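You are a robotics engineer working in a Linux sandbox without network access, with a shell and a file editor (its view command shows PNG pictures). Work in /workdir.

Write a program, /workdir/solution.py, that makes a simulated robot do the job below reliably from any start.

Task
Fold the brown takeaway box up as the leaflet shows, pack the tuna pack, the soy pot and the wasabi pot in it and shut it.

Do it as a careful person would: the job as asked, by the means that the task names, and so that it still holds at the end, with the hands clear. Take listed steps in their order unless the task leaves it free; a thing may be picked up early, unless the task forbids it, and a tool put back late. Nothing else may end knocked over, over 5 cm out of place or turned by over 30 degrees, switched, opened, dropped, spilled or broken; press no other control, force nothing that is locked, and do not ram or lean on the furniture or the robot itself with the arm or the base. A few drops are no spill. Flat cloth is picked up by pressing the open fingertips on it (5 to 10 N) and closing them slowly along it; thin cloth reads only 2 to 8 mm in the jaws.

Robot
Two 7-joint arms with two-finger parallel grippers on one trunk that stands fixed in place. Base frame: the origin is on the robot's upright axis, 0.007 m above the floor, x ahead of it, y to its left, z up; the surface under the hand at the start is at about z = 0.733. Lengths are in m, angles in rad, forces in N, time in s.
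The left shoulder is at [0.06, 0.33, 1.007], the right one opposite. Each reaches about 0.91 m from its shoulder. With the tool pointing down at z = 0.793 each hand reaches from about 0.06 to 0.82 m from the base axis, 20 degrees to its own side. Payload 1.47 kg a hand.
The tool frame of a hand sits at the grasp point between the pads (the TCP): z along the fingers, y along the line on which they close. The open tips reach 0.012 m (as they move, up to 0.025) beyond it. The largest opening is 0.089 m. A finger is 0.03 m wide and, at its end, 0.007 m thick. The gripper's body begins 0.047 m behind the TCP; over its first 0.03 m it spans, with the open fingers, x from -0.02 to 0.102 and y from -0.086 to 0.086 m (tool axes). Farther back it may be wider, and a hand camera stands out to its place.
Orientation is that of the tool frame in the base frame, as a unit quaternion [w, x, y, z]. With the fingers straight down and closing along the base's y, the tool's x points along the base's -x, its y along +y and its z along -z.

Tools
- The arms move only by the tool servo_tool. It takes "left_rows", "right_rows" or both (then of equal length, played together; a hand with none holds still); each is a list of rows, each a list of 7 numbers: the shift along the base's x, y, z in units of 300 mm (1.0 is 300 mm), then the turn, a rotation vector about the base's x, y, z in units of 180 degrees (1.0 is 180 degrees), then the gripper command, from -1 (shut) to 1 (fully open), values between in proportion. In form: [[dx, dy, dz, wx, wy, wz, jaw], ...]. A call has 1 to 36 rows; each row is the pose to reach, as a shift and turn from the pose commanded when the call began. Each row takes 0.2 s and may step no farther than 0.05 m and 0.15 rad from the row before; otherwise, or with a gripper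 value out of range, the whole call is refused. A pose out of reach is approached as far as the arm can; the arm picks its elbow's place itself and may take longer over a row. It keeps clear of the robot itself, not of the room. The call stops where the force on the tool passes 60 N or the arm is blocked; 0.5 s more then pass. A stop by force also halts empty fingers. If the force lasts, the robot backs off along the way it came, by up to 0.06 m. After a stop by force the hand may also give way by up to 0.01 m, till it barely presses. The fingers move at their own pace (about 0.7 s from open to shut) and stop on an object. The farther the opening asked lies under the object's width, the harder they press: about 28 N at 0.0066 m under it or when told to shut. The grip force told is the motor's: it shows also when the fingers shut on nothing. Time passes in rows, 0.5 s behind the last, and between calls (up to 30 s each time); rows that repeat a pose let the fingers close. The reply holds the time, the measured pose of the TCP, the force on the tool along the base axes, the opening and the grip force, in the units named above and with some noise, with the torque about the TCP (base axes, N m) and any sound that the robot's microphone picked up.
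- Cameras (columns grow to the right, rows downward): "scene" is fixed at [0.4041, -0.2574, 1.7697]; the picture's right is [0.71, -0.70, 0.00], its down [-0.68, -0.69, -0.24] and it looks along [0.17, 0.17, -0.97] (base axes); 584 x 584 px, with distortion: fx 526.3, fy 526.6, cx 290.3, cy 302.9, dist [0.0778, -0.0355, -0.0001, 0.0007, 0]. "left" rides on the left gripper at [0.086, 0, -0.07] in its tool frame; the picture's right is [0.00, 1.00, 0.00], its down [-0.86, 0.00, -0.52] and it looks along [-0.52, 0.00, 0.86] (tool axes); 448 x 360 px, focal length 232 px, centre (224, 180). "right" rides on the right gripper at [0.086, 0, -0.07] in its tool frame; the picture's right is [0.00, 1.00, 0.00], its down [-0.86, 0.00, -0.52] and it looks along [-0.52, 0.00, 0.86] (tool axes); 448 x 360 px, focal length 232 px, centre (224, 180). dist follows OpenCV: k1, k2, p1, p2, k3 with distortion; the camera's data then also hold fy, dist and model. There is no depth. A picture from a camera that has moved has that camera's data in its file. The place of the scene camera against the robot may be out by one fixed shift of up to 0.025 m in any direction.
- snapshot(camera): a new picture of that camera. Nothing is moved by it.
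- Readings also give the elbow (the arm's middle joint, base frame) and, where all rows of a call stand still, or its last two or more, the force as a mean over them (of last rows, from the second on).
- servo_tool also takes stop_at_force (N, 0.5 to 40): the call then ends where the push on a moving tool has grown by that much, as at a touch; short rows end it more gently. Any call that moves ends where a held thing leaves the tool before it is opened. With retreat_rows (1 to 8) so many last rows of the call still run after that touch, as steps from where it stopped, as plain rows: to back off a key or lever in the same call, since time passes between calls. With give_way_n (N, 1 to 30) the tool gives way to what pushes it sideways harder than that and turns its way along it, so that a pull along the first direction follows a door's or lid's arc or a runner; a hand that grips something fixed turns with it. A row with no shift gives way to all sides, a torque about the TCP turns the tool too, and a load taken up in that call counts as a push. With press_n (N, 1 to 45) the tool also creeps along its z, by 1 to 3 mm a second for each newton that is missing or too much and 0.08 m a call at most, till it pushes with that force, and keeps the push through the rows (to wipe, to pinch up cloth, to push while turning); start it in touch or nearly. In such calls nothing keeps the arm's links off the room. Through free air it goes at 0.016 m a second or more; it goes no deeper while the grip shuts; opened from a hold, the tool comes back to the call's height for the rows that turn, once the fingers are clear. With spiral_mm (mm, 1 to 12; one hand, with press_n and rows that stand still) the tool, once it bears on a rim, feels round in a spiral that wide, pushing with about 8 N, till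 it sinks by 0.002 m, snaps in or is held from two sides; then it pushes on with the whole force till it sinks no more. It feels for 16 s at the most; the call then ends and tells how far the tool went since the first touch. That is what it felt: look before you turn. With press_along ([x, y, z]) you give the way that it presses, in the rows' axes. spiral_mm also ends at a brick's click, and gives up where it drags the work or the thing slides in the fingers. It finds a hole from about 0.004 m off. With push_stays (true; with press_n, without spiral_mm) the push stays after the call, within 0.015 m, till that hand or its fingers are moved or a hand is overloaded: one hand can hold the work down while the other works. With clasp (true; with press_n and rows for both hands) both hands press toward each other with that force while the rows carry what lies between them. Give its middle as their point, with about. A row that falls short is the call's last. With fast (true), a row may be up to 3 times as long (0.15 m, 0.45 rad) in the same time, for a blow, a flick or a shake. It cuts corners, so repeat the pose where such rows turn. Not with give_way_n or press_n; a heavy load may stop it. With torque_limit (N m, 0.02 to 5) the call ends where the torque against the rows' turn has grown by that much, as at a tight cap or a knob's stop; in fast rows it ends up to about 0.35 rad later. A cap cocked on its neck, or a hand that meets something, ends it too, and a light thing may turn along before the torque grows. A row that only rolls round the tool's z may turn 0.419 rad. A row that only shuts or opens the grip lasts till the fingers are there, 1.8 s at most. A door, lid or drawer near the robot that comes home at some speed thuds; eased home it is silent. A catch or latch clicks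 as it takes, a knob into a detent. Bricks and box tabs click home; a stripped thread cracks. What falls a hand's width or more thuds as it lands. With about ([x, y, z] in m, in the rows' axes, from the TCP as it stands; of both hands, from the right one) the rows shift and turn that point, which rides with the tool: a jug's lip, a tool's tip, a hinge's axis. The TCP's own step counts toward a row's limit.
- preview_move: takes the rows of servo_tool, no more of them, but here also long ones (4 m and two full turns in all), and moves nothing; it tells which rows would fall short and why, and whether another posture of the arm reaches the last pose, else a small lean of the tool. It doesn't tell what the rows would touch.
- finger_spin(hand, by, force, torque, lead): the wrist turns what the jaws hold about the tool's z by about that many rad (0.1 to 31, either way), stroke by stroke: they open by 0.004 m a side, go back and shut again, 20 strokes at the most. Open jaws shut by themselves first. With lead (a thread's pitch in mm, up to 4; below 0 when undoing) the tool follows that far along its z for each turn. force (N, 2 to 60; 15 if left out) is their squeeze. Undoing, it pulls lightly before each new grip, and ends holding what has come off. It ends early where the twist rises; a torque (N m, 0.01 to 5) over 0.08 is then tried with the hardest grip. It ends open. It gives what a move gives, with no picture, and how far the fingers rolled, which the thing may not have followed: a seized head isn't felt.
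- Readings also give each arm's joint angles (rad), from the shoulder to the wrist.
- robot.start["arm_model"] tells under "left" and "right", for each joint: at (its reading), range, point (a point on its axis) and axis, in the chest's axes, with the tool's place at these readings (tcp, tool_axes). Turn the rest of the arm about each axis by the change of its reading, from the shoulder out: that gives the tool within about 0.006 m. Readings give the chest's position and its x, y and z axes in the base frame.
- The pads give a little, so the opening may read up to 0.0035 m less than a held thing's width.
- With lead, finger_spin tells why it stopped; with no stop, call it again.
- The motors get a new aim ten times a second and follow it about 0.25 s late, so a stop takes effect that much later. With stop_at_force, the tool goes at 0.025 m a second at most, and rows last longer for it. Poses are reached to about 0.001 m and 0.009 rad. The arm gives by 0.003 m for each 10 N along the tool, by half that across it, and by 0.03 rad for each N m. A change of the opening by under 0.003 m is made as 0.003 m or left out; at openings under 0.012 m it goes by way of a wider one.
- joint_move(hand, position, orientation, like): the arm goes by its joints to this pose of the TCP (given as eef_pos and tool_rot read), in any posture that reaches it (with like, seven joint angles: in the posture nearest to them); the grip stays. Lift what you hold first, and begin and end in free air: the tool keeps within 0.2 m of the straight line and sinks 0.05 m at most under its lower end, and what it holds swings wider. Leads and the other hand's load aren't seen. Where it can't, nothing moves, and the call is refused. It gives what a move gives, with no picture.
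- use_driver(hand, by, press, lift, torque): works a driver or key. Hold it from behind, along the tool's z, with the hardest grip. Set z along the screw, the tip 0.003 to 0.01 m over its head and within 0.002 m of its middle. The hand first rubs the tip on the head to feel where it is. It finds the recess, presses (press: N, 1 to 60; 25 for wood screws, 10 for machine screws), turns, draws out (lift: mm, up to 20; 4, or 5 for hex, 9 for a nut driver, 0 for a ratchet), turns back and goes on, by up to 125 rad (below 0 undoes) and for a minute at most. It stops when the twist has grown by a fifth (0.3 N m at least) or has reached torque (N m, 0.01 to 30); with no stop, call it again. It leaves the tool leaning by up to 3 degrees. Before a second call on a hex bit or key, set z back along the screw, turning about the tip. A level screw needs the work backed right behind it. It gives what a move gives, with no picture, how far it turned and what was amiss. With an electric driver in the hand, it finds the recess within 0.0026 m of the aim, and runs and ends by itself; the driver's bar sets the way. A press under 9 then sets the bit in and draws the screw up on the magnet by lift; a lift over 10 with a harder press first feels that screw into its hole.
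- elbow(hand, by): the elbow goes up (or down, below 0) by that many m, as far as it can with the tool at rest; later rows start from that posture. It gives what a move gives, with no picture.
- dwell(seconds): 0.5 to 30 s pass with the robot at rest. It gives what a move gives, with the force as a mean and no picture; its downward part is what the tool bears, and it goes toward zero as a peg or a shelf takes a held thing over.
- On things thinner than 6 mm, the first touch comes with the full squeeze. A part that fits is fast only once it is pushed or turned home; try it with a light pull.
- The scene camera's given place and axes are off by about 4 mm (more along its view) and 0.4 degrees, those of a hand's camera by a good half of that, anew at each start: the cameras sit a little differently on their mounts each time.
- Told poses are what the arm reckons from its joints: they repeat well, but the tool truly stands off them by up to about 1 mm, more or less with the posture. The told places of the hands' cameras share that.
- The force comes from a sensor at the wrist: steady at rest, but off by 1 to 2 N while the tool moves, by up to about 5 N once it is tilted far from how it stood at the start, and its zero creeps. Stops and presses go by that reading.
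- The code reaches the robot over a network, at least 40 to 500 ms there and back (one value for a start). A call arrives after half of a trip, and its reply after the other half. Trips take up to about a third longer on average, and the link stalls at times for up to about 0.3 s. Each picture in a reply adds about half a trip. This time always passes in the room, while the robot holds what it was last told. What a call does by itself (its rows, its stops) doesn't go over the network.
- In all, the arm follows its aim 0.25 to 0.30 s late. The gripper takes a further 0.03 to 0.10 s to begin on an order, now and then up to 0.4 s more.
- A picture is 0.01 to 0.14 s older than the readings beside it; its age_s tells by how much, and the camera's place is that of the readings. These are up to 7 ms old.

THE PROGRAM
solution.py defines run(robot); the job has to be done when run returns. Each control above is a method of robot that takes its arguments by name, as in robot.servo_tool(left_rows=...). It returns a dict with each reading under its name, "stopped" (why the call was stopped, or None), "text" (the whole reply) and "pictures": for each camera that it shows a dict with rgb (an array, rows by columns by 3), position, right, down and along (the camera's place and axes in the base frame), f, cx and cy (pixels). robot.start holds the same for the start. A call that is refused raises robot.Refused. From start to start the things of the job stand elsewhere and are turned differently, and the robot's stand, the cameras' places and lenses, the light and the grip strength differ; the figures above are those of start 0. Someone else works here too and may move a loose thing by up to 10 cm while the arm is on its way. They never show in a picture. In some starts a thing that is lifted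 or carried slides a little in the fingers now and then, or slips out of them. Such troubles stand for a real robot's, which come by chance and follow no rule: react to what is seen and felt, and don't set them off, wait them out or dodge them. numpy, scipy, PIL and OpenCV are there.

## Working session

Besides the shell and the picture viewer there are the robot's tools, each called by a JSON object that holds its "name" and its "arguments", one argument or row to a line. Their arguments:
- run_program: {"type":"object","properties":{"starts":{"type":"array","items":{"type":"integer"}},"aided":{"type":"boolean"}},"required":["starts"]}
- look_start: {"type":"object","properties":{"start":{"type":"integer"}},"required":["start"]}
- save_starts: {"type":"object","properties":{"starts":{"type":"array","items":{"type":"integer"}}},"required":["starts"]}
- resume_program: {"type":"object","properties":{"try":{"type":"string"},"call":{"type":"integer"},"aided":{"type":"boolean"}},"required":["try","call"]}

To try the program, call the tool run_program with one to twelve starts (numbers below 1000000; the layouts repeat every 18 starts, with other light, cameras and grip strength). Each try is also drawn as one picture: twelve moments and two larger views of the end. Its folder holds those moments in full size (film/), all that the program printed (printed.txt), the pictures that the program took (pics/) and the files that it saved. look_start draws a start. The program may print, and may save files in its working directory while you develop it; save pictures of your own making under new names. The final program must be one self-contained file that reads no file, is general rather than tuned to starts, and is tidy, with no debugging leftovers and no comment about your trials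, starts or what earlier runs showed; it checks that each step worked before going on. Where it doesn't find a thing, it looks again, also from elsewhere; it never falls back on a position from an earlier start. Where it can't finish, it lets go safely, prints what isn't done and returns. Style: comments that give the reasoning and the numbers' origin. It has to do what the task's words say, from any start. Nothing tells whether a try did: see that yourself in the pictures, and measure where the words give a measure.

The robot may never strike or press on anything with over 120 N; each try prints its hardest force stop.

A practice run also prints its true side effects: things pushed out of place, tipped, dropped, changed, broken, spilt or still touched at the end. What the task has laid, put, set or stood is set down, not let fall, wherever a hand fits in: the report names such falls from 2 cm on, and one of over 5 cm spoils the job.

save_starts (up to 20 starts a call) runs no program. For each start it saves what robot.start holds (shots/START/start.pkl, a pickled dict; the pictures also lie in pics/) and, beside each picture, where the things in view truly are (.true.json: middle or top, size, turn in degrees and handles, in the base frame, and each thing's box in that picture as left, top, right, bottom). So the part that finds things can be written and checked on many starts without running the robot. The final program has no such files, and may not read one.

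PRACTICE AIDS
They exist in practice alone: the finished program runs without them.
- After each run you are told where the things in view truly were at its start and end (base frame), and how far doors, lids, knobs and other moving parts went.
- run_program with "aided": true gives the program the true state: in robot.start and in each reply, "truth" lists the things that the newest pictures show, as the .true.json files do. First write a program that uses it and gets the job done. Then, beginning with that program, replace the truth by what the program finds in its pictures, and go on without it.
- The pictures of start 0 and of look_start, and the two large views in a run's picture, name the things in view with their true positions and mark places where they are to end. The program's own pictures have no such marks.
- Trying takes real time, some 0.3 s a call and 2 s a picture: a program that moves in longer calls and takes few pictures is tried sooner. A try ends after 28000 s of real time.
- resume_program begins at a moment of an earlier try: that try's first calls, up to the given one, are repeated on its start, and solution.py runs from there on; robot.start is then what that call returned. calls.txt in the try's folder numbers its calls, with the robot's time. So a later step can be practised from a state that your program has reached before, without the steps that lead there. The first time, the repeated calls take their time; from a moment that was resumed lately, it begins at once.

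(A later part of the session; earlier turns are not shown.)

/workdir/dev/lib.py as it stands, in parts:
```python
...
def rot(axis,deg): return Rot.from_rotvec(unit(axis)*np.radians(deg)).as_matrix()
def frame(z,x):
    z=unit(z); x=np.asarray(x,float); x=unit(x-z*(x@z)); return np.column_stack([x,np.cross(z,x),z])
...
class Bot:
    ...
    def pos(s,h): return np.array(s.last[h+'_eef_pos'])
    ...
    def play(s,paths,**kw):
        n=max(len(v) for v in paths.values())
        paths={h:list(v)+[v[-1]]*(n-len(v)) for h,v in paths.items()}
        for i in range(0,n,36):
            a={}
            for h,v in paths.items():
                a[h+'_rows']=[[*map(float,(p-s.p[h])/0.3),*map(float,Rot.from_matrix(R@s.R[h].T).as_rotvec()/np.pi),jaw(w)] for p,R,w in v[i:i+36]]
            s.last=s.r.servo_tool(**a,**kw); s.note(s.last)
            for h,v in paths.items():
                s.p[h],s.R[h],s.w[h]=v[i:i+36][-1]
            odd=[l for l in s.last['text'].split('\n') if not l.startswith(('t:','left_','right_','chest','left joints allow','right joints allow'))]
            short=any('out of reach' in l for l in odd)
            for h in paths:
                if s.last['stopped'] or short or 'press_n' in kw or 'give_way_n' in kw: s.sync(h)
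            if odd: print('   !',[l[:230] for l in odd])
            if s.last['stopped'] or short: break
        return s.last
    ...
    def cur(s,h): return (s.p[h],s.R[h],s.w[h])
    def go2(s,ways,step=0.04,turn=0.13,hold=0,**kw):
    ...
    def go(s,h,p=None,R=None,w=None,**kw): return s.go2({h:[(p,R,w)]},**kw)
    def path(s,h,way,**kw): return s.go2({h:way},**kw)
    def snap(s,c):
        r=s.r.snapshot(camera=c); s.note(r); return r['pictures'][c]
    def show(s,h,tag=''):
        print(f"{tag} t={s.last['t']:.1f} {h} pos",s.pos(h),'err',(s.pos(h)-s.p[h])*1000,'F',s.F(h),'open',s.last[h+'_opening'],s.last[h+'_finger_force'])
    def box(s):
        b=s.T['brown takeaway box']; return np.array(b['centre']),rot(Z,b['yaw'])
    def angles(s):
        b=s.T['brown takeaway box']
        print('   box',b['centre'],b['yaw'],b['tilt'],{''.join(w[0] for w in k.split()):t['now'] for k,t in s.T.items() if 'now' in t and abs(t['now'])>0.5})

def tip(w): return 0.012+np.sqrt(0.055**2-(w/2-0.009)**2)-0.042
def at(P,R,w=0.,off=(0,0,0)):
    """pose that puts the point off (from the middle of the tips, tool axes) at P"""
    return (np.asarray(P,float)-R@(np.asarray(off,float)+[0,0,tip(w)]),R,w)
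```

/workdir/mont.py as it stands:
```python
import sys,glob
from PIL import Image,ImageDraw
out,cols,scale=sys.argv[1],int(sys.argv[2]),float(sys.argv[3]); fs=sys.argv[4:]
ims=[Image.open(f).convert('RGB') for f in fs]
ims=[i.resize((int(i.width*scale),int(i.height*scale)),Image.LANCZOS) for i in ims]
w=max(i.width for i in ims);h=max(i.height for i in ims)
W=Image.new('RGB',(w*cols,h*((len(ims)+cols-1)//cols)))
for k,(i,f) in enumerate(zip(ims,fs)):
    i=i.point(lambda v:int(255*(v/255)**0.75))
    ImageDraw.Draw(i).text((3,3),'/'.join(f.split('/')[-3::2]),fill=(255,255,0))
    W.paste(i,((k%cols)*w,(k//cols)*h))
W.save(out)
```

```bash
cd /workdir; head -30 runs/004_start1/printed.txt; python3 mont.py v/m.png 2 1.4 $(ls runs/004_start1/pics/*_right.png | sed -n 2,3p) $(ls runs/004_start1/pics/*_scene.png | tail -1)
```

```text
[-0.03   -0.5728 -0.8192]
 t=3.5 left pos [ 0.5563 -0.0575  0.8037] err [-0.5273  0.2572 -0.1715] F [0.2 0.  1.9] open 0.0 22.3
 t=3.5 right pos [ 0.3555 -0.1717  0.7884] err [-0.1093 -0.404   0.1414] F [-0.1  0.1  0. ] open 0.0 22.8
   ! ["stopped in row 22 (right hand): the force on the tool changed by as much as was asked; the commanded pose now lies on the row's line, as far along as the tool got"]
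table t=8.6 right pos [ 0.3559 -0.1708  0.7691] err [0. 0. 0.] F [-0.1  0.2  0.2] open 0.0 22.5
z0 0.7448413601349979
   ! ["stopped in row 20 (left hand): the force on the tool changed by as much as was asked; the commanded pose now lies on the row's line, as far along as the tool got"]
base t=13.4 left pos [ 0.5561 -0.0577  0.7691] err [0. 0. 0.] F [0.6 0.  2.7] open 0.0 22.1
press t=14.8 left pos [ 0.5561 -0.0577  0.7689] err [0.  0.  0.8] F [0.3 0.1 4.3] open 0.0 22.2
press t=16.2 left pos [ 0.5561 -0.0577  0.7687] err [0.  0.  1.6] F [-0.3  0.7  6.2] open 0.0 21.8
press t=17.6 left pos [ 0.5564 -0.0576  0.7686] err [0.3 0.1 2.5] F [-0.8  1.2  7.6] open 0.0 22.5
press t=19.1 left pos [ 0.5564 -0.0576  0.7686] err [0.3 0.1 3.5] F [-0.8  1.2  7.8] open 0.0 22.0
 t=20.5 right pos [ 0.3558 -0.1706  0.7703] err [0.1907 0.696  0.4   ] F [-0.2  0.  -0.1] open 0.0 22.6
   ! ["stopped in row 16 (right hand): the force on the tool changed by as much as was asked; the commanded pose now lies on the row's line, as far along as the tool got"]
edge t=24.5 right pos [ 0.3694 -0.1722  0.7699] err [0. 0. 0.] F [-0.2  0.1 -0.1] open 0.0 22.6
edge 0.13618091918485037
preload t=25.9 right pos [ 0.3699 -0.1719  0.7698] err [-0.0088  0.1454 -0.1   ] F [-0.1  0.1 -0.2] open 0.0 22.5
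 t=25.9 left pos [ 0.5566 -0.0576  0.7691] err [0.5 0.1 4. ] F [0.5 0.3 3.9] open 0.0 21.8
preload t=27.3 right pos [ 0.3699 -0.1719  0.7698] err [-0.5081  0.1716 -0.1   ] F [ 0.   0.1 -0.1] open 0.0 22.7
 t=27.3 left pos [ 0.5566 -0.0576  0.7691] err [0.5 0.1 4. ] F [0.6 0.3 3.8] open 0.0 22.3
arc 5 t=29.5 right pos [ 0.3703 -0.1721  0.7749] err [-0.3    -0.0183  0.5115] F [-0.1  0.1 -0.1] open 0.0 22.7
   box [0.525, -0.13, 0.746] 178.0 0 {}
arc 10 t=31.4 right pos [ 0.3711 -0.1717  0.7788] err [-0.0743  0.4118 -0.0429] F [-0.1  0.  -0.1] open 0.0 22.9
   box [0.525, -0.13, 0.746] 178.0 0 {}
arc 20 t=33.6 right pos [ 0.3732 -0.1716  0.7877] err [-0.2494  0.631   0.186 ] F [-0.2  0.  -0.2] open 0.0 22.2
   box [0.525, -0.13, 0.746] 178.0 0 {}
arc 30 t=35.8 right pos [ 0.3769 -0.1716  0.7956] err [-0.2645  0.8257 -0.05  ] F [ 0.  -0.1 -0.3] open 0.0 22.6
   box [0.525, -0.13, 0.746] 178.0 0 {}
   box [0.525, -0.13, 0.746] 178.0 0 {}
arc 30 t=38.0 right pos [ 0.385  -0.172   0.7956] err [ 0.0519  0.8336 -0.05  ] F [-0.4  0.1  0. ] open 0.0 22.5
```

View /workdir/v/m.png

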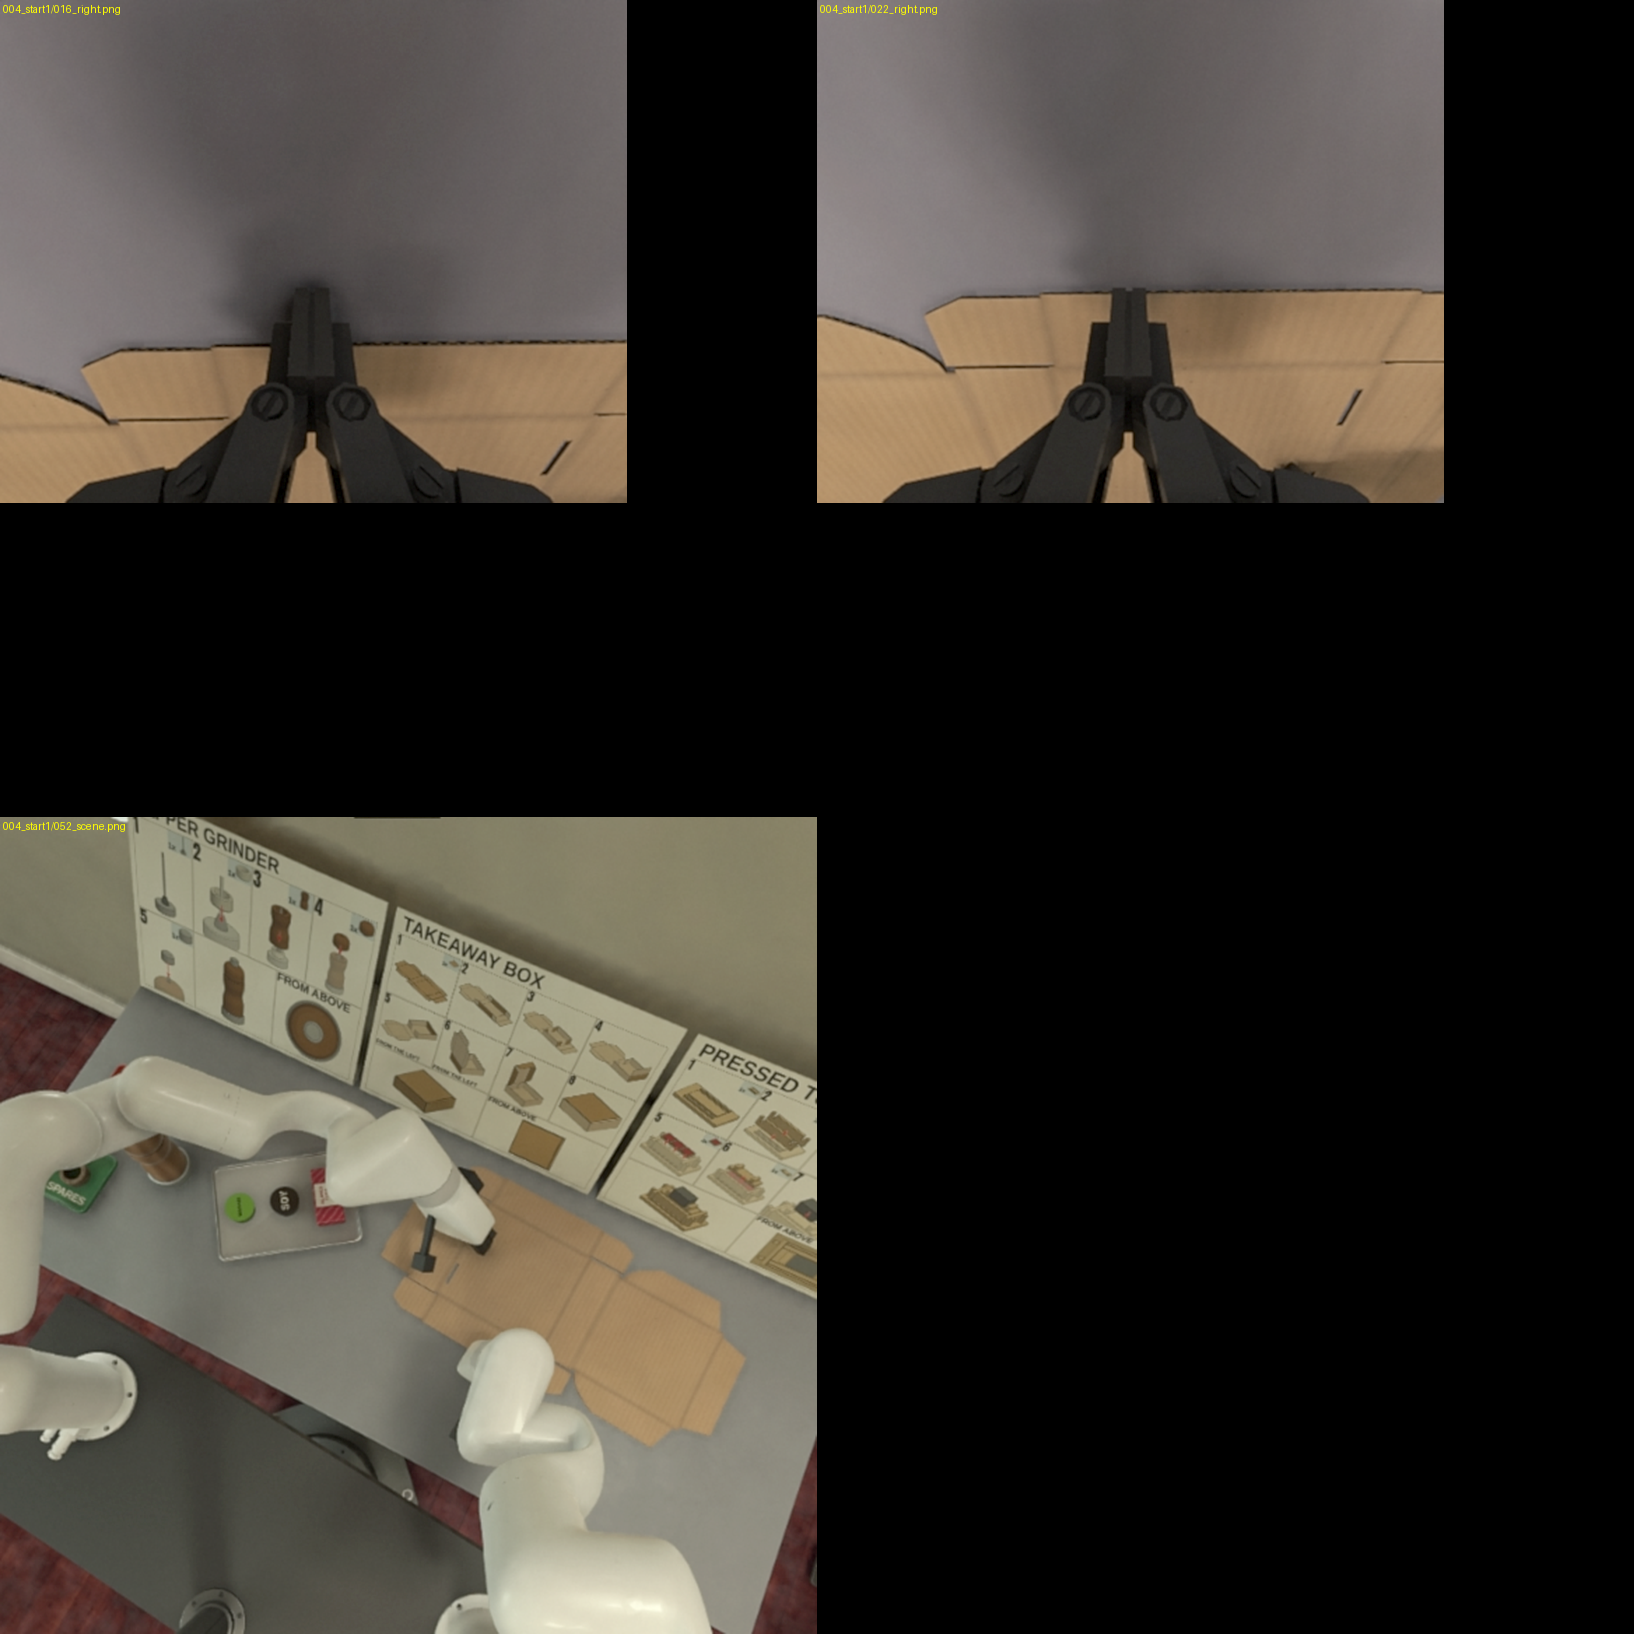

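```bash
cd /workdir; cat > dev/e2.py <<'E'
def run(robot):
    B=Bot(robot)
    c,Rb=B.box(); z0=B.T['brown takeaway box']['foot_top_z'][0]
    def W(x,y,z): return np.array([c[0],c[1],z0])+Rb@[x,y,z]
    bx,by=Rb[:,0],Rb[:,1]
    RL=rot(bx,40)@frame(-Z,by); print(RL[:,2])
    RR=frame(-Z,bx)
    Y0=0.04
    B.go2({'left':[at(W(-0.03,-0.05,0.04),RL,0.07)],'right':[at(W(0.165,Y0,0.02),RR)]},hold=2)
    B.show('left');B.show('right')
    B.go('right',B.p['right']-0.03*Z,step=0.001,stop_at_force=2); B.show('right','table')
    z0=B.pos('right')[2]-tip(0); print('z0',z0)
    B.go('left',B.p['left']-0.045*Z,step=0.002,stop_at_force=2); B.show('left','base')
    for i in range(5):
        B.go('left',B.p['left']-0.002*Z,hold=2); B.show('left','press')
    B.go('right',*at(W(0.165,Y0,0.0003),RR),hold=2); B.show('right')
    B.go('right',*at(W(0.145,Y0,0.0003),RR),step=0.001,stop_at_force=1.5); B.show('right','edge')
    e=Rb.T@(B.pos('right')-W(0,0,0)); print('edge',e[0]-0.015)
    r=0.0515; hx=e[0]-0.015-r
    def arc(a,rr): return at(W(hx+rr*np.cos(np.radians(a)),Y0,0.0003+max(0,r*np.sin(np.radians(a)))),RR,off=(-0.015,0,0))
    for d in [0.0005,0.001,0.0015]:
        B.go('right',*arc(0,r-d),hold=2); B.show('right','preload'); B.show('left')
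    B.snap('right')
    for a in [5,10,20,30]:
        B.go('right',*arc(a,r-0.0015),step=0.002,hold=2); B.show('right',f'arc {a}'); B.angles()
    B.snap('right');B.angles()
    if B.T['right side']['now']<10: return
    def push(a,rr=0.035):
        a=np.radians(a); return at(W(hx+rr*np.cos(a)+0.0015*np.sin(a),Y0,max(0.0005,0.0015+rr*np.sin(a)-0.0015*np.cos(a))),RR,off=(-0.015,0,0))
    for a in [45,60,75,90]:
        B.go('right',*push(a),step=0.003,hold=2); B.show('right',f'arc {a}'); B.angles()
        p=B.p['right']
        B.go('right',p+0.05*bx,step=0.01,hold=2); B.show('right','free');  B.angles()
        B.go('right',*push(B.T['right side']['now']-8,0.06),step=0.005)
        B.go('right',*push(B.T['right side']['now']-8),step=0.005)
    B.snap('scene')
    robot.dwell(seconds=20); B.snap('right');B.angles()
E
cat dev/lib.py dev/e2.py > solution.py
```

```text
(no output)
```

{"name": "run_program", "arguments": {
  "starts": [1],
  "aided": true
}}

```text
start 1: the program ran to its end; ended at 38 s after 19 calls; force stops 0; side effects: takeaway is still touched; picture: runs/005_start1/film.png
truly, at the start (base frame, m): brown takeaway box middle [0.523, -0.13, 0.746], turned 177.0 degrees; tuna pack middle [0.501, 0.191, 0.758], turned 39.0 degrees; brown takeaway box inside top [0.523, -0.132, 0.747], turned 177.0 degrees; soy pot middle [0.457, 0.244, 0.759], turned 39.0 degrees; wasabi pot middle [0.412, 0.3, 0.759], turned 39.0 degrees; grinder nut middle [0.415, 0.442, 0.911], turned -87.0 degrees; grinder head middle [0.415, 0.442, 0.88], turned -87.0 degrees; brown takeaway box right side middle [0.411, -0.125, 0.746], turned to 0.0 degrees (shut 90.0, open 0.0); grinder barrel middle [0.415, 0.442, 0.816], turned -87.0 degrees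; brown takeaway box right back ear middle [0.406, -0.241, 0.746], turned to 0.1 degrees (shut 90.0, open 0.0); brown takeaway box back wall middle [0.518, -0.247, 0.746], turned to 0.0 degrees (shut 90.0, open 0.0); brown takeaway box right front ear middle [0.417, -0.007, 0.746], turned to -0.0 degrees (shut 90.0, open 0.0); order tray middle [0.457, 0.244, 0.748], turned 39.0 degrees; brown takeaway box front wall middle [0.529, -0.013, 0.746], turned to 0.1 degrees (shut 90.0, open 0.0); grinder foot middle [0.415, 0.442, 0.828], turned -87.0 degrees; brown takeaway box wall top middle [0.531, 0.016, 0.746], turned to 0.0 degrees (shut 90.0, open 0.0)
truly, at the end (base frame, m): brown takeaway box middle [0.525, -0.13, 0.746], turned 177.0 degrees; tuna pack middle [0.501, 0.191, 0.758], turned 39.0 degrees; brown takeaway box inside top [0.525, -0.132, 0.747], turned 177.0 degrees; soy pot middle [0.457, 0.244, 0.759], turned 39.0 degrees; wasabi pot middle [0.412, 0.3, 0.759], turned 39.0 degrees; brown takeaway box front wall middle [0.53, -0.013, 0.746], turned to 0.1 degrees (shut 90.0, open 0.0); brown takeaway box right side middle [0.413, -0.126, 0.746], turned to 0.0 degrees (shut 90.0, open 0.0); brown takeaway box wall top middle [0.531, 0.016, 0.746], turned to 0.0 degrees (shut 90.0, open 0.0); brown takeaway box right back ear middle [0.408, -0.242, 0.746], turned to 0.1 degrees (shut 90.0, open 0.0); brown takeaway box left front ear middle [0.642, -0.018, 0.746], turned to 0.0 degrees (shut 90.0, open 0.0); brown takeaway box left side middle [0.637, -0.135, 0.746], turned to 0.0 degrees (shut 90.0, open 0.0); brown takeaway box inner wall middle [0.533, 0.044, 0.746], turned to -0.0 degrees (shut 90.0, open 0.0); brown takeaway box right front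 ear middle [0.418, -0.008, 0.746], turned to 0.0 degrees (shut 90.0, open 0.0); brown takeaway box back wall middle [0.52, -0.248, 0.746], turned to -0.0 degrees (shut 90.0, open 0.0); brown takeaway box left back ear middle [0.632, -0.252, 0.746], turned to 0.1 degrees (shut 90.0, open 0.0); brown takeaway box right lid wing middle [0.413, -0.358, 0.746], turned to 0.0 degrees (shut 90.0, open 0.0)
truly, parts that move: brown takeaway box right side turns from 90 (shut) to 0 (open) degrees: 0 at the start, 0 to 0 on the way, 0 at the end; brown takeaway box right back ear turns from 90 (shut) to 0 (open) degrees: 0.1 at the start, 0.1 to 0.1 on the way, 0.1 at the end; brown takeaway box back wall turns from 90 (shut) to 0 (open) degrees: 0 at the start, 0 to 0 on the way, -0 at the end; brown takeaway box right front ear turns from 90 (shut) to 0 (open) degrees: -0 at the start, -0 to -0 on the way, 0 at the end; brown takeaway box front wall turns from 90 (shut) to 0 (open) degrees: 0.1 at the start, 0.1 to 0.1 on the way, 0.1 at the end; brown takeaway box wall top turns from 90 (shut) to 0 (open) degrees: 0 at the start, 0 to 0 on the way, 0 at the end; brown takeaway box left front ear turns from 90 (shut) to 0 (open) degrees: -0 at the start, -0 to -0 on the way, 0 at the end; brown takeaway box left side turns from 90 (shut) to 0 (open) degrees: 0 at the start, 0 to 0 on the way, 0 at the end
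 open 0.0 22.5
z0 0.7447413601349979
   ! ["stopped in row 17 (left hand): the force on the tool changed by as much as was asked; the commanded pose now lies on the row's line, as far along as the tool got"]
base t=12.8 left pos [ 0.5557 -0.0703  0.7706] err [0. 0. 0.] F [0.3 0.1 2.9] open 0.0699 0.1
press t=14.2 left pos [ 0.5559 -0.0704  0.7704] err [ 0.2 -0.1  1.8] F [-0.3  0.7  5.6] open 0.0699 0.4
press t=15.6 left pos [ 0.5559 -0.0704  0.7702] err [ 0.2 -0.1  3.6] F [-0.2  0.6  8.3] open 0.0703 1.0
press t=17.0 left pos [ 0.5562 -0.0707  0.77  ] err [ 0.5 -0.4  5.4] F [-0.9  1.5 11.5] open 0.0708 1.8
press t=18.4 left pos [ 0.5564 -0.0708  0.7699] err [ 0.7 -0.5  7.3] F [-1.4  2.1 13.3] open 0.0712 3.2
press t=19.8 left pos [ 0.5566 -0.071   0.7696] err [ 0.9 -0.7  9. ] F [-2.1  3.  16.4] open 0.0716 4.9
 t=21.2 right pos [ 0.3563 -0.1613  0.7695] err [0.1673 0.0097 0.2   ] F [-0.2  0.   0.1] open 0.0 22.8
   ! ["stopped in row 16 (right hand): the force on the tool changed by as much as was asked; the commanded pose now lies on the row's line, as far along as the tool got"]
edge t=25.3 right pos [ 0.3695 -0.1621  0.7697] err [0. 0. 0.] F [-0.3  0.1 -0.2] open 0.0 22.5
edge 0.13660964938942866
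preload t=26.7 right pos [ 0.3697 -0.162   0.7694] err [-0.304   0.0367  0.1   ] F [-1.3 -0.4  0. ] open 0.0 22.4
 t=26.7 left pos [ 0.5567 -0.0708  0.7704] err [ 1.  -0.5  9.8] F [0.  0.6 4.8] open 0.0699 0.1
preload t=28.1 right pos [ 0.3699 -0.162   0.7694] err [-0.6033  0.0629  0.1   ] F [-1.3 -0.5 -0.2] open 0.0 22.0
 t=28.1 left pos [ 0.5567 -0.0708  0.7705] err [ 1.  -0.5  9.9] F [0.2 0.5 4.8] open 0.0699 0.5
preload t=29.5 right pos [ 0.3712 -0.1622  0.7693] err [ 0.1974 -0.111   0.    ] F [-1.6  0.2  0.3] open 0.0 22.1
 t=29.5 left pos [ 0.5571 -0.0704  0.7704] err [ 1.4 -0.1  9.8] F [1.3 0.1 4.7] open 0.0699 0.8
arc 5 t=31.7 right pos [ 0.3712 -0.1621  0.7738] err [ 0.0074 -0.001   0.0115] F [-0.2  0.1 -0.2] open 0.0 23.0
   box [0.525, -0.13, 0.746] 177.0 0 {}
arc 10 t=33.6 right pos [ 0.3724 -0.1623  0.7782] err [ 0.6388 -0.1712 -0.0429] F [-0.2 -0.1 -0.2] open 0.0 22.7
   box [0.525, -0.13, 0.746] 177.0 0 {}
arc 20 t=35.8 right pos [ 0.3745 -0.1624  0.7863] err [ 0.4861 -0.1531 -0.614 ] F [-0.2  0.1 -0.3] open 0.0 22.5
   box [0.525, -0.13, 0.746] 177.0 0 {}
arc 30 t=38.0 right pos [ 0.3781 -0.1629  0.7944] err [ 0.4078 -0.4604 -0.65  ] F [-0.2  0.  -0.2] open 0.0 23.0
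   box [0.525, -0.13, 0.746] 177.0 0 {}
   box [0.525, -0.13, 0.746] 177.0 0 {}
```

```bash
cd /workdir; head -24 runs/005_start1/printed.txt
```

```text
[-0.0336 -0.6419 -0.766 ]
 t=3.7 left pos [ 0.5557 -0.0695  0.798 ] err [-0.4969  0.2848 -0.1461] F [0.3 0.  2.4] open 0.0699 0.0
 t=3.7 right pos [ 0.3563 -0.1617  0.788 ] err [ 0.1673 -0.3903 -0.2586] F [-0.1  0.1  0. ] open 0.0 22.8
   ! ["stopped in row 21 (right hand): the force on the tool changed by as much as was asked; the commanded pose now lies on the row's line, as far along as the tool got"]
table t=8.7 right pos [ 0.3563 -0.1603  0.769 ] err [0. 0. 0.] F [0.  0.2 0.3] open 0.0 22.5
z0 0.7447413601349979
   ! ["stopped in row 17 (left hand): the force on the tool changed by as much as was asked; the commanded pose now lies on the row's line, as far along as the tool got"]
base t=12.8 left pos [ 0.5557 -0.0703  0.7706] err [0. 0. 0.] F [0.3 0.1 2.9] open 0.0699 0.1
press t=14.2 left pos [ 0.5559 -0.0704  0.7704] err [ 0.2 -0.1  1.8] F [-0.3  0.7  5.6] open 0.0699 0.4
press t=15.6 left pos [ 0.5559 -0.0704  0.7702] err [ 0.2 -0.1  3.6] F [-0.2  0.6  8.3] open 0.0703 1.0
press t=17.0 left pos [ 0.5562 -0.0707  0.77  ] err [ 0.5 -0.4  5.4] F [-0.9  1.5 11.5] open 0.0708 1.8
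press t=18.4 left pos [ 0.5564 -0.0708  0.7699] err [ 0.7 -0.5  7.3] F [-1.4  2.1 13.3] open 0.0712 3.2
press t=19.8 left pos [ 0.5566 -0.071   0.7696] err [ 0.9 -0.7  9. ] F [-2.1  3.  16.4] open 0.0716 4.9
 t=21.2 right pos [ 0.3563 -0.1613  0.7695] err [0.1673 0.0097 0.2   ] F [-0.2  0.   0.1] open 0.0 22.8
   ! ["stopped in row 16 (right hand): the force on the tool changed by as much as was asked; the commanded pose now lies on the row's line, as far along as the tool got"]
edge t=25.3 right pos [ 0.3695 -0.1621  0.7697] err [0. 0. 0.] F [-0.3  0.1 -0.2] open 0.0 22.5
edge 0.13660964938942866
preload t=26.7 right pos [ 0.3697 -0.162   0.7694] err [-0.304   0.0367  0.1   ] F [-1.3 -0.4  0. ] open 0.0 22.4
 t=26.7 left pos [ 0.5567 -0.0708  0.7704] err [ 1.  -0.5  9.8] F [0.  0.6 4.8] open 0.0699 0.1
preload t=28.1 right pos [ 0.3699 -0.162   0.7694] err [-0.6033  0.0629  0.1   ] F [-1.3 -0.5 -0.2] open 0.0 22.0
 t=28.1 left pos [ 0.5567 -0.0708  0.7705] err [ 1.  -0.5  9.9] F [0.2 0.5 4.8] open 0.0699 0.5
preload t=29.5 right pos [ 0.3712 -0.1622  0.7693] err [ 0.1974 -0.111   0.    ] F [-1.6  0.2  0.3] open 0.0 22.1
 t=29.5 left pos [ 0.5571 -0.0704  0.7704] err [ 1.4 -0.1  9.8] F [1.3 0.1 4.7] open 0.0699 0.8
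arc 5 t=31.7 right pos [ 0.3712 -0.1621  0.7738] err [ 0.0074 -0.001   0.0115] F [-0.2  0.1 -0.2] open 0.0 23.0
```

```bash
cd /workdir; python3 - <<'E'
s=open('dev/e2.py').read()
s=s.replace("""    for i in range(5):
        B.go('left',B.p['left']-0.002*Z,hold=2); B.show('left','press')
""","""    p0=B.p['left']
    B.go('left',B.p['left']-0.008*Z,hold=2); B.show('left','press')
    for i in range(3):
        B.go2({'left':[B.cur('left')],'right':[at(W(0.165,Y0,0.005+0.002*i),RR)]},hold=2); B.show('left','both rows')
    B.go('left',p0,hold=2); B.show('left','back')
    B.go('left',hold=6,press_n=20,push_stays=True,press_along=[0,0,-1]); B.show('left','press_n')
""")
open('dev/e2.py','w').write(s)
E
cat dev/lib.py dev/e2.py > solution.py
```

```text
(no output)
```

{"name": "run_program", "arguments": {
  "starts": [1],
  "aided": true
}}

```text
start 1: the program ran to its end; ended at 38 s after 20 calls; force stops 0; side effects: takeaway is still touched; picture: runs/006_start1/film.png
truly, at the start (base frame, m): brown takeaway box middle [0.523, -0.13, 0.746], turned 177.0 degrees; tuna pack middle [0.501, 0.191, 0.758], turned 39.0 degrees; brown takeaway box inside top [0.523, -0.132, 0.747], turned 177.0 degrees; soy pot middle [0.457, 0.244, 0.759], turned 39.0 degrees; wasabi pot middle [0.412, 0.3, 0.759], turned 39.0 degrees; grinder nut middle [0.415, 0.442, 0.911], turned -87.0 degrees; grinder head middle [0.415, 0.442, 0.88], turned -87.0 degrees; brown takeaway box right side middle [0.411, -0.125, 0.746], turned to 0.0 degrees (shut 90.0, open 0.0); grinder barrel middle [0.415, 0.442, 0.816], turned -87.0 degrees; brown takeaway box right back ear middle [0.406, -0.241, 0.746], turned to 0.1 degrees (shut 90.0, open 0.0); brown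 takeaway box back wall middle [0.518, -0.247, 0.746], turned to 0.0 degrees (shut 90.0, open 0.0); brown takeaway box right front ear middle [0.417, -0.007, 0.746], turned to -0.0 degrees (shut 90.0, open 0.0); order tray middle [0.457, 0.244, 0.748], turned 39.0 degrees; brown takeaway box front wall middle [0.529, -0.013, 0.746], turned to 0.1 degrees (shut 90.0, open 0.0); grinder foot middle [0.415, 0.442, 0.828], turned -87.0 degrees; brown takeaway box wall top middle [0.531, 0.016, 0.746], turned to 0.0 degrees (shut 90.0, open 0.0)
truly, at the end (base frame, m): brown takeaway box middle [0.524, -0.13, 0.746], turned 177.0 degrees; tuna pack middle [0.501, 0.191, 0.758], turned 39.0 degrees; brown takeaway box inside top [0.524, -0.132, 0.747], turned 177.0 degrees; soy pot middle [0.457, 0.244, 0.759], turned 39.0 degrees; wasabi pot middle [0.412, 0.3, 0.759], turned 39.0 degrees; brown takeaway box front wall middle [0.529, -0.013, 0.746], turned to 0.1 degrees (shut 90.0, open 0.0); brown takeaway box right side middle [0.412, -0.125, 0.746], turned to 0.0 degrees (shut 90.0, open 0.0); brown takeaway box wall top middle [0.531, 0.016, 0.746], turned to 0.0 degrees (shut 90.0, open 0.0); brown takeaway box left front ear middle [0.641, -0.018, 0.746], turned to 0.0 degrees (shut 90.0, open 0.0); brown takeaway box right back ear middle [0.406, -0.241, 0.746], turned to 0.1 degrees (shut 90.0, open 0.0); brown takeaway box left side middle [0.636, -0.136, 0.746], turned to 0.0 degrees (shut 90.0, open 0.0); brown takeaway box inner wall middle [0.532, 0.044, 0.746], turned to -0.0 degrees (shut 90.0, open 0.0); brown takeaway box right front ear middle [0.418, -0.008, 0.746], turned to 0.0 degrees (shut 90.0, open 0.0); brown takeaway box back wall middle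 [0.518, -0.247, 0.746], turned to 0.0 degrees (shut 90.0, open 0.0); brown takeaway box left back ear middle [0.63, -0.252, 0.746], turned to 0.1 degrees (shut 90.0, open 0.0); brown takeaway box right lid wing middle [0.41, -0.358, 0.746], turned to 0.0 degrees (shut 90.0, open 0.0)
truly, parts that move: brown takeaway box right side turns from 90 (shut) to 0 (open) degrees: 0 at the start, 0 to 0 on the way, 0 at the end; brown takeaway box right back ear turns from 90 (shut) to 0 (open) degrees: 0.1 at the start, 0.1 to 0.1 on the way, 0.1 at the end; brown takeaway box back wall turns from 90 (shut) to 0 (open) degrees: 0 at the start, 0 to 0 on the way, 0 at the end; brown takeaway box right front ear turns from 90 (shut) to 0 (open) degrees: -0 at the start, -0 to -0 on the way, 0 at the end; brown takeaway box front wall turns from 90 (shut) to 0 (open) degrees: 0.1 at the start, 0.1 to 0.1 on the way, 0.1 at the end; brown takeaway box wall top turns from 90 (shut) to 0 (open) degrees: 0 at the start, 0 to 0 on the way, 0 at the end; brown takeaway box left front ear turns from 90 (shut) to 0 (open) degrees: -0 at the start, -0 to -0 on the way, 0 at the end; brown takeaway box left side turns from 90 (shut) to 0 (open) degrees: 0 at the start, 0 to 0 on the way, 0 at the end
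eft pos [ 0.5557 -0.0703  0.7706] err [0. 0. 0.] F [0.3 0.1 2.9] open 0.0699 0.1
press t=14.2 left pos [ 0.5564 -0.0707  0.7698] err [ 0.7 -0.4  7.2] F [-1.5  2.1 13.9] open 0.0712 3.5
both rows t=15.6 left pos [ 0.5564 -0.0707  0.7698] err [ 0.7 -0.4  7.2] F [-1.4  2.1 13.9] open 0.0712 3.7
both rows t=17.0 left pos [ 0.5564 -0.0707  0.7698] err [ 0.7 -0.4  7.2] F [-1.3  2.2 14. ] open 0.0712 3.6
both rows t=18.4 left pos [ 0.5564 -0.0707  0.7698] err [ 0.7 -0.4  7.2] F [-1.4  2.1 14. ] open 0.0712 3.5
   ! ['stopped in row 3 (left hand): the held thing left the tool; the commanded pose is now the measured one']
back t=19.6 left pos [ 0.5559 -0.0697  0.7706] err [0. 0. 0.] F [ 0.5 -0.3  3.3] open 0.0699 0.4
press_n t=21.8 left pos [ 0.5566 -0.0702  0.7696] err [0. 0. 0.] F [-4.1  4.5 20.3] open 0.072 7.5
 t=23.2 right pos [ 0.3557 -0.1623  0.7691] err [-0.4327 -0.9903 -0.2   ] F [0.  0.1 0.1] open 0.0 22.7
   ! ["stopped in row 2 (right hand): the force on the tool changed by as much as was asked; the commanded pose now lies on the row's line, as far along as the tool got"]
edge t=24.4 right pos [ 0.3563 -0.1616  0.7693] err [0. 0. 0.] F [-0.1  0.  -0.1] open 0.0 22.8
edge 0.14981772722631048
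preload t=25.8 right pos [ 0.3563 -0.1616  0.7693] err [-0.514  -0.2545  0.    ] F [-0.2  0.  -0.1] open 0.0 22.6
 t=25.8 left pos [ 0.5567 -0.0703  0.7696] err [ 0.1 -0.1  0. ] F [-3.9  4.2 20.1] open 0.072 7.4
preload t=27.2 right pos [ 0.3569 -0.1607  0.7693] err [-0.4133  0.6716  0.    ] F [-0.2 -0.1  0. ] open 0.0 22.5
 t=27.2 left pos [ 0.5567 -0.0703  0.7696] err [ 0.1 -0.1  0. ] F [-3.8  4.3 20.1] open 0.072 7.9
preload t=28.6 right pos [ 0.3576 -0.1611  0.7692] err [-0.2127  0.2978 -0.1   ] F [-0.2  0.1  0.1] open 0.0 23.0
 t=28.6 left pos [ 0.5567 -0.0703  0.7696] err [ 0.1 -0.1  0. ] F [-3.8  4.3 19.9] open 0.072 7.6
arc 5 t=30.8 right pos [ 0.3578 -0.1614  0.7731] err [-0.2027  0.0077 -0.6885] F [-0.2  0.1 -0.1] open 0.0 23.0
   box [0.524, -0.13, 0.746] 177.0 0 {}
arc 10 t=32.6 right pos [ 0.3583 -0.1612  0.7784] err [-0.2712  0.2375  0.1571] F [-0.2  0.  -0.1] open 0.0 22.7
   box [0.524, -0.13, 0.746] 177.0 0 {}
arc 20 t=34.9 right pos [ 0.3609 -0.161   0.7868] err [ 0.0761  0.5556 -0.114 ] F [ 0.  -0.1 -0.2] open 0.0 22.7
   box [0.524, -0.13, 0.746] 177.0 0 {}
arc 30 t=37.1 right pos [ 0.3644 -0.1617  0.795 ] err [-0.1022  0.0484 -0.05  ] F [-0.2  0.1 -0.2] open 0.0 22.5
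   box [0.524, -0.13, 0.746] 177.0 0 {}
   box [0.524, -0.13, 0.746] 177.0 0 {}
```

```bash
cd /workdir; head -28 runs/006_start1/printed.txt | tail -22
```

```text
   ! ["stopped in row 17 (left hand): the force on the tool changed by as much as was asked; the commanded pose now lies on the row's line, as far along as the tool got"]
base t=12.8 left pos [ 0.5557 -0.0703  0.7706] err [0. 0. 0.] F [0.3 0.1 2.9] open 0.0699 0.1
press t=14.2 left pos [ 0.5564 -0.0707  0.7698] err [ 0.7 -0.4  7.2] F [-1.5  2.1 13.9] open 0.0712 3.5
both rows t=15.6 left pos [ 0.5564 -0.0707  0.7698] err [ 0.7 -0.4  7.2] F [-1.4  2.1 13.9] open 0.0712 3.7
both rows t=17.0 left pos [ 0.5564 -0.0707  0.7698] err [ 0.7 -0.4  7.2] F [-1.3  2.2 14. ] open 0.0712 3.6
both rows t=18.4 left pos [ 0.5564 -0.0707  0.7698] err [ 0.7 -0.4  7.2] F [-1.4  2.1 14. ] open 0.0712 3.5
   ! ['stopped in row 3 (left hand): the held thing left the tool; the commanded pose is now the measured one']
back t=19.6 left pos [ 0.5559 -0.0697  0.7706] err [0. 0. 0.] F [ 0.5 -0.3  3.3] open 0.0699 0.4
press_n t=21.8 left pos [ 0.5566 -0.0702  0.7696] err [0. 0. 0.] F [-4.1  4.5 20.3] open 0.072 7.5
 t=23.2 right pos [ 0.3557 -0.1623  0.7691] err [-0.4327 -0.9903 -0.2   ] F [0.  0.1 0.1] open 0.0 22.7
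   ! ["stopped in row 2 (right hand): the force on the tool changed by as much as was asked; the commanded pose now lies on the row's line, as far along as the tool got"]
edge t=24.4 right pos [ 0.3563 -0.1616  0.7693] err [0. 0. 0.] F [-0.1  0.  -0.1] open 0.0 22.8
edge 0.14981772722631048
preload t=25.8 right pos [ 0.3563 -0.1616  0.7693] err [-0.514  -0.2545  0.    ] F [-0.2  0.  -0.1] open 0.0 22.6
 t=25.8 left pos [ 0.5567 -0.0703  0.7696] err [ 0.1 -0.1  0. ] F [-3.9  4.2 20.1] open 0.072 7.4
preload t=27.2 right pos [ 0.3569 -0.1607  0.7693] err [-0.4133  0.6716  0.    ] F [-0.2 -0.1  0. ] open 0.0 22.5
 t=27.2 left pos [ 0.5567 -0.0703  0.7696] err [ 0.1 -0.1  0. ] F [-3.8  4.3 20.1] open 0.072 7.9
preload t=28.6 right pos [ 0.3576 -0.1611  0.7692] err [-0.2127  0.2978 -0.1   ] F [-0.2  0.1  0.1] open 0.0 23.0
 t=28.6 left pos [ 0.5567 -0.0703  0.7696] err [ 0.1 -0.1  0. ] F [-3.8  4.3 19.9] open 0.072 7.6
arc 5 t=30.8 right pos [ 0.3578 -0.1614  0.7731] err [-0.2027  0.0077 -0.6885] F [-0.2  0.1 -0.1] open 0.0 23.0
   box [0.524, -0.13, 0.746] 177.0 0 {}
arc 10 t=32.6 right pos [ 0.3583 -0.1612  0.7784] err [-0.2712  0.2375  0.1571] F [-0.2  0.  -0.1] open 0.0 22.7
```

```bash
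cd /workdir; cat > dev/e2.py <<'E'
def run(robot):
    B=Bot(robot)
    c,Rb=B.box(); z0=B.T['brown takeaway box']['foot_top_z'][0]
    def W(x,y,z): return np.array([c[0],c[1],z0])+Rb@[x,y,z]
    bx,by=Rb[:,0],Rb[:,1]
    RL=rot(bx,40)@frame(-Z,by)
    RR=frame(-Z,bx)
    Y0=0.04
    B.go2({'left':[at(W(-0.03,-0.05,0.02),RL,0.07)],'right':[at(W(0.165,Y0,0.01),RR)]},hold=2)
    B.go('right',B.p['right']-0.03*Z,step=0.001,stop_at_force=2)
    z0=B.pos('right')[2]-tip(0); print('z0',z0)
    B.go('left',B.p['left']-0.045*Z,step=0.002,stop_at_force=2)
    B.go('left',hold=6,press_n=25,push_stays=True,press_along=[0,0,-1]); B.show('left','press_n')
    r=0.0515; hx=0.0865
    def arc(a,rr): return at(W(hx+rr*np.cos(np.radians(a)),Y0,0.0006+max(0,r*np.sin(np.radians(a))*0.93)),RR,off=(-0.015,0,0))
    for d in [-0.003,0,0.001,0.002,0.003,0.004]:
        B.go('right',*arc(0,r-d),hold=2); B.show('right',f'preload {d}')
    for a in [5,10,20,30]:
        B.go('right',*arc(a,r-0.004),step=0.002,hold=2); B.show('right',f'arc {a}'); B.angles()
    B.snap('right');B.angles()
    if B.T['right side']['now']<10: return
    def push(a,rr=0.035):
        a=np.radians(a); return at(W(hx+rr*np.cos(a)+0.0015*np.sin(a),Y0,max(0.001,0.0015+rr*np.sin(a)-0.0015*np.cos(a))),RR,off=(-0.015,0,0))
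    for a in [45,60,75,90,105]:
        B.go('right',*push(a),step=0.003,hold=2); B.show('right',f'arc {a}'); B.angles()
        p=B.p['right']
        B.go('right',p+0.04*bx,step=0.01,hold=2);  B.angles()
        if a==105: break
        B.go('right',*push(B.T['right side']['now']-8,0.06),step=0.005)
        B.go('right',*push(B.T['right side']['now']-8),step=0.005)
    B.snap('scene')
    robot.dwell(seconds=20); B.snap('right');B.angles()
E
cat dev/lib.py dev/e2.py > solution.py
```

```text
(no output)
```

{"name": "run_program", "arguments": {
  "starts": [1],
  "aided": true
}}

```text
start 1: the program ran to its end; ended at 28 s after 15 calls; force stops 0; side effects: takeaway is still touched; picture: runs/007_start1/film.png
truly, at the start (base frame, m): brown takeaway box middle [0.523, -0.13, 0.746], turned 177.0 degrees; tuna pack middle [0.501, 0.191, 0.758], turned 39.0 degrees; brown takeaway box inside top [0.523, -0.132, 0.747], turned 177.0 degrees; soy pot middle [0.457, 0.244, 0.759], turned 39.0 degrees; wasabi pot middle [0.412, 0.3, 0.759], turned 39.0 degrees; grinder nut middle [0.415, 0.442, 0.911], turned -87.0 degrees; grinder head middle [0.415, 0.442, 0.88], turned -87.0 degrees; brown takeaway box right side middle [0.411, -0.125, 0.746], turned to 0.0 degrees (shut 90.0, open 0.0); grinder barrel middle [0.415, 0.442, 0.816], turned -87.0 degrees; brown takeaway box right back ear middle [0.406, -0.241, 0.746], turned to 0.1 degrees (shut 90.0, open 0.0); brown takeaway box back wall middle [0.518, -0.247, 0.746], turned to 0.0 degrees (shut 90.0, open 0.0); brown takeaway box right front ear middle [0.417, -0.007, 0.746], turned to -0.0 degrees (shut 90.0, open 0.0); order tray middle [0.457, 0.244, 0.748], turned 39.0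 degrees; brown takeaway box front wall middle [0.529, -0.013, 0.746], turned to 0.1 degrees (shut 90.0, open 0.0); grinder foot middle [0.415, 0.442, 0.828], turned -87.0 degrees; brown takeaway box wall top middle [0.531, 0.016, 0.746], turned to 0.0 degrees (shut 90.0, open 0.0)
truly, at the end (base frame, m): brown takeaway box middle [0.524, -0.131, 0.746], turned 177.0 degrees; tuna pack middle [0.501, 0.191, 0.758], turned 39.0 degrees; brown takeaway box inside top [0.524, -0.132, 0.747], turned 177.0 degrees; soy pot middle [0.457, 0.244, 0.759], turned 39.0 degrees; wasabi pot middle [0.412, 0.3, 0.759], turned 39.0 degrees; brown takeaway box front wall middle [0.53, -0.014, 0.746], turned to 0.1 degrees (shut 90.0, open 0.0); brown takeaway box right side middle [0.412, -0.126, 0.747], turned to 1.3 degrees (shut 90.0, open 0.0); brown takeaway box wall top middle [0.531, 0.015, 0.746], turned to 0.0 degrees (shut 90.0, open 0.0); brown takeaway box right back ear middle [0.407, -0.242, 0.747], turned to 0.1 degrees (shut 90.0, open 0.0); brown takeaway box left front ear middle [0.641, -0.018, 0.746], turned to 0.0 degrees (shut 90.0, open 0.0); brown takeaway box left side middle [0.636, -0.136, 0.746], turned to 0.0 degrees (shut 90.0, open 0.0); brown takeaway box inner wall middle [0.532, 0.044, 0.746], turned to -0.0 degrees (shut 90.0, open 0.0); brown takeaway box right front ear middle [0.418, -0.008, 0.747], turned to 0.0 degrees (shut 90.0, open 0.0); brown takeaway box back wall middle [0.519, -0.248, 0.746], turned to 0.0 degrees (shut 90.0, open 0.0); brown takeaway box left back ear middle [0.631, -0.252, 0.746], turned to 0.1 degrees (shut 90.0, open 0.0); brown takeaway box right lid wing middle [0.412, -0.359, 0.746], turned to 0.0 degrees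 (shut 90.0, open 0.0)
truly, parts that move: brown takeaway box right side turns from 90 (shut) to 0 (open) degrees: 0 at the start, 0 to 1.3 on the way, 1.3 at the end; brown takeaway box right back ear turns from 90 (shut) to 0 (open) degrees: 0.1 at the start, 0.1 to 0.1 on the way, 0.1 at the end; brown takeaway box back wall turns from 90 (shut) to 0 (open) degrees: 0 at the start, 0 to 0 on the way, 0 at the end; brown takeaway box right front ear turns from 90 (shut) to 0 (open) degrees: -0 at the start, -0 to -0 on the way, 0 at the end; brown takeaway box front wall turns from 90 (shut) to 0 (open) degrees: 0.1 at the start, 0.1 to 0.1 on the way, 0.1 at the end; brown takeaway box wall top turns from 90 (shut) to 0 (open) degrees: 0 at the start, 0 to 0 on the way, 0 at the end; brown takeaway box left front ear turns from 90 (shut) to 0 (open) degrees: -0 at the start, -0 to -0 on the way, 0 at the end; brown takeaway box left side turns from 90 (shut) to 0 (open) degrees: 0 at the start, 0 to 0 on the way, 0 at the end
   ! ["stopped in row 11 (right hand): the force on the tool changed by as much as was asked; the commanded pose now lies on the row's line, as far along as the tool got"]
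z0 0.7448413601349979
   ! ["stopped in row 6 (left hand): the force on the tool changed by as much as was asked; the commanded pose now lies on the row's line, as far along as the tool got"]
press_n t=11.4 left pos [ 0.5569 -0.0703  0.7696] err [0. 0. 0.] F [-5.   6.5 25.1] open 0.0725 9.6
preload -0.003 t=12.8 right pos [ 0.3649 -0.1614  0.77  ] err [-0.2204  0.3808  0.3   ] F [-0.1  0.1  0.1] open 0.0 23.1
preload 0 t=14.2 right pos [ 0.3679 -0.1617  0.77  ] err [-0.2162  0.2378  0.3   ] F [-0.2  0.1 -0.1] open 0.0 22.8
preload 0.001 t=15.6 right pos [ 0.369  -0.1619  0.7703] err [-0.1149  0.0901  0.6   ] F [-0.1  0.1 -0.1] open 0.0 23.0
preload 0.002 t=17.0 right pos [ 0.3696 -0.1622  0.7692] err [-0.5135 -0.1575 -0.5   ] F [-1.1 -0.1 -0.2] open 0.0 21.6
preload 0.003 t=18.4 right pos [ 0.3698 -0.1624  0.7693] err [-1.3121 -0.3052 -0.4   ] F [-2.7  0.5 -0.1] open 0.0 22.1
preload 0.004 t=19.8 right pos [ 0.37   -0.1625  0.7693] err [-2.1108 -0.3529 -0.4   ] F [-4.6 -0.3  1.1] open 0.0 21.9
arc 5 t=21.6 right pos [ 0.3726 -0.1624  0.7745] err [ 0.3087 -0.2434  0.6257] F [-0.1  0.2 -0.1] open 0.0 23.0
   box [0.524, -0.131, 0.746] 177.0 0 {'rs': 1.3}
arc 10 t=23.5 right pos [ 0.3722 -0.1627  0.7783] err [-0.6314 -0.5151  0.2831] F [ 0.1  0.  -0.1] open 0.0 22.4
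   box [0.524, -0.131, 0.746] 177.0 0 {'rs': 1.3}
arc 20 t=25.7 right pos [ 0.3746 -0.1624  0.7865] err [-0.3714 -0.103   0.4189] F [-0.4  0.1 -0.1] open 0.0 22.4
   box [0.524, -0.131, 0.746] 177.0 0 {'rs': 1.3}
arc 30 t=27.9 right pos [ 0.3778 -0.1619  0.7941] err [-0.6658  0.5802  0.4525] F [-0.2  0.  -0.2] open 0.0 22.9
   box [0.524, -0.131, 0.746] 177.0 0 {'rs': 1.3}
   box [0.524, -0.131, 0.746] 177.0 0 {'rs': 1.3}
```

```bash
cd /workdir; python3 - <<'E'
s=open('dev/lib.py').read()
s=s.replace("if odd: print('   !',[l[:230] for l in odd])","odd=[l for l in odd if 'as much as was asked' not in l]\n            if odd: print('   !',[l[:200] for l in odd])")
open('dev/lib.py','w').write(s)
E
cat > dev/e2.py <<'E'
def run(robot):
    B=Bot(robot)
    c,Rb=B.box(); z0=B.T['brown takeaway box']['foot_top_z'][0]
    def W(x,y,z): return np.array([c[0],c[1],z0])+Rb@[x,y,z]
    bx,by=Rb[:,0],Rb[:,1]
    RL=rot(bx,45)@frame(-Z,by)
    RR=frame(-Z,-by)
    Y0=0.06
    B.go2({'left':[at(W(-0.04,-0.075,0.02),RL,0.07)],'right':[at(W(0.165,Y0,0.01),RR)]},hold=2)
    B.go('right',B.p['right']-0.03*Z,step=0.001,stop_at_force=2)
    z0=B.pos('right')[2]-tip(0); print('z0',z0)
    B.go('left',B.p['left']-0.045*Z,step=0.002,stop_at_force=2)
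    B.go('left',hold=6,press_n=30,push_stays=True,press_along=[0,0,-1]); B.show('left','press_n')
    r=0.0515; hx=0.0865
    sg=np.sign(RR[:,1]@bx)
    for name,R,w,off,zz in [('back',RR,0,(0,-sg*0.007,0),0.0005),('pad',rot(by,10)@RR,0.04,(0,sg*0.02,0),0.0014)]:
        print(name,R[:,2])
        def arc(a,rr): return at(W(hx+rr*np.cos(np.radians(a)),Y0,zz+max(0,r*np.sin(np.radians(a)))),R,w,off=off)
        B.go('right',*arc(20,r+0.015),hold=2)
        for d in [-0.005,0,0.001,0.002,0.003,0.004]:
            B.go('right',*arc(0,r-d),hold=2); B.show('right',f'pre {d}')
        for a in [2,5,10,20]:
            B.go('right',*arc(a,r-0.004),step=0.002,hold=2); B.show('right',f'arc {a}'); B.angles()
        B.snap('right');B.angles()
        B.go('right',*arc(20,r+0.015),hold=2);B.go('right',*arc(20,r+0.015),hold=2);B.angles()
        if name=='back':
            B.path('right',[at(W(0.15,Y0,0.04),RR),at(W(0.13,Y0,0.04),RR),at(W(0.13,Y0,0.002),RR),at(W(0.13,Y0,0.002),RR),at(W(0.13,Y0,0.03),RR)],step=0.01);B.angles()
E
cat dev/lib.py dev/e2.py > solution.py
```

```text
(no output)
```

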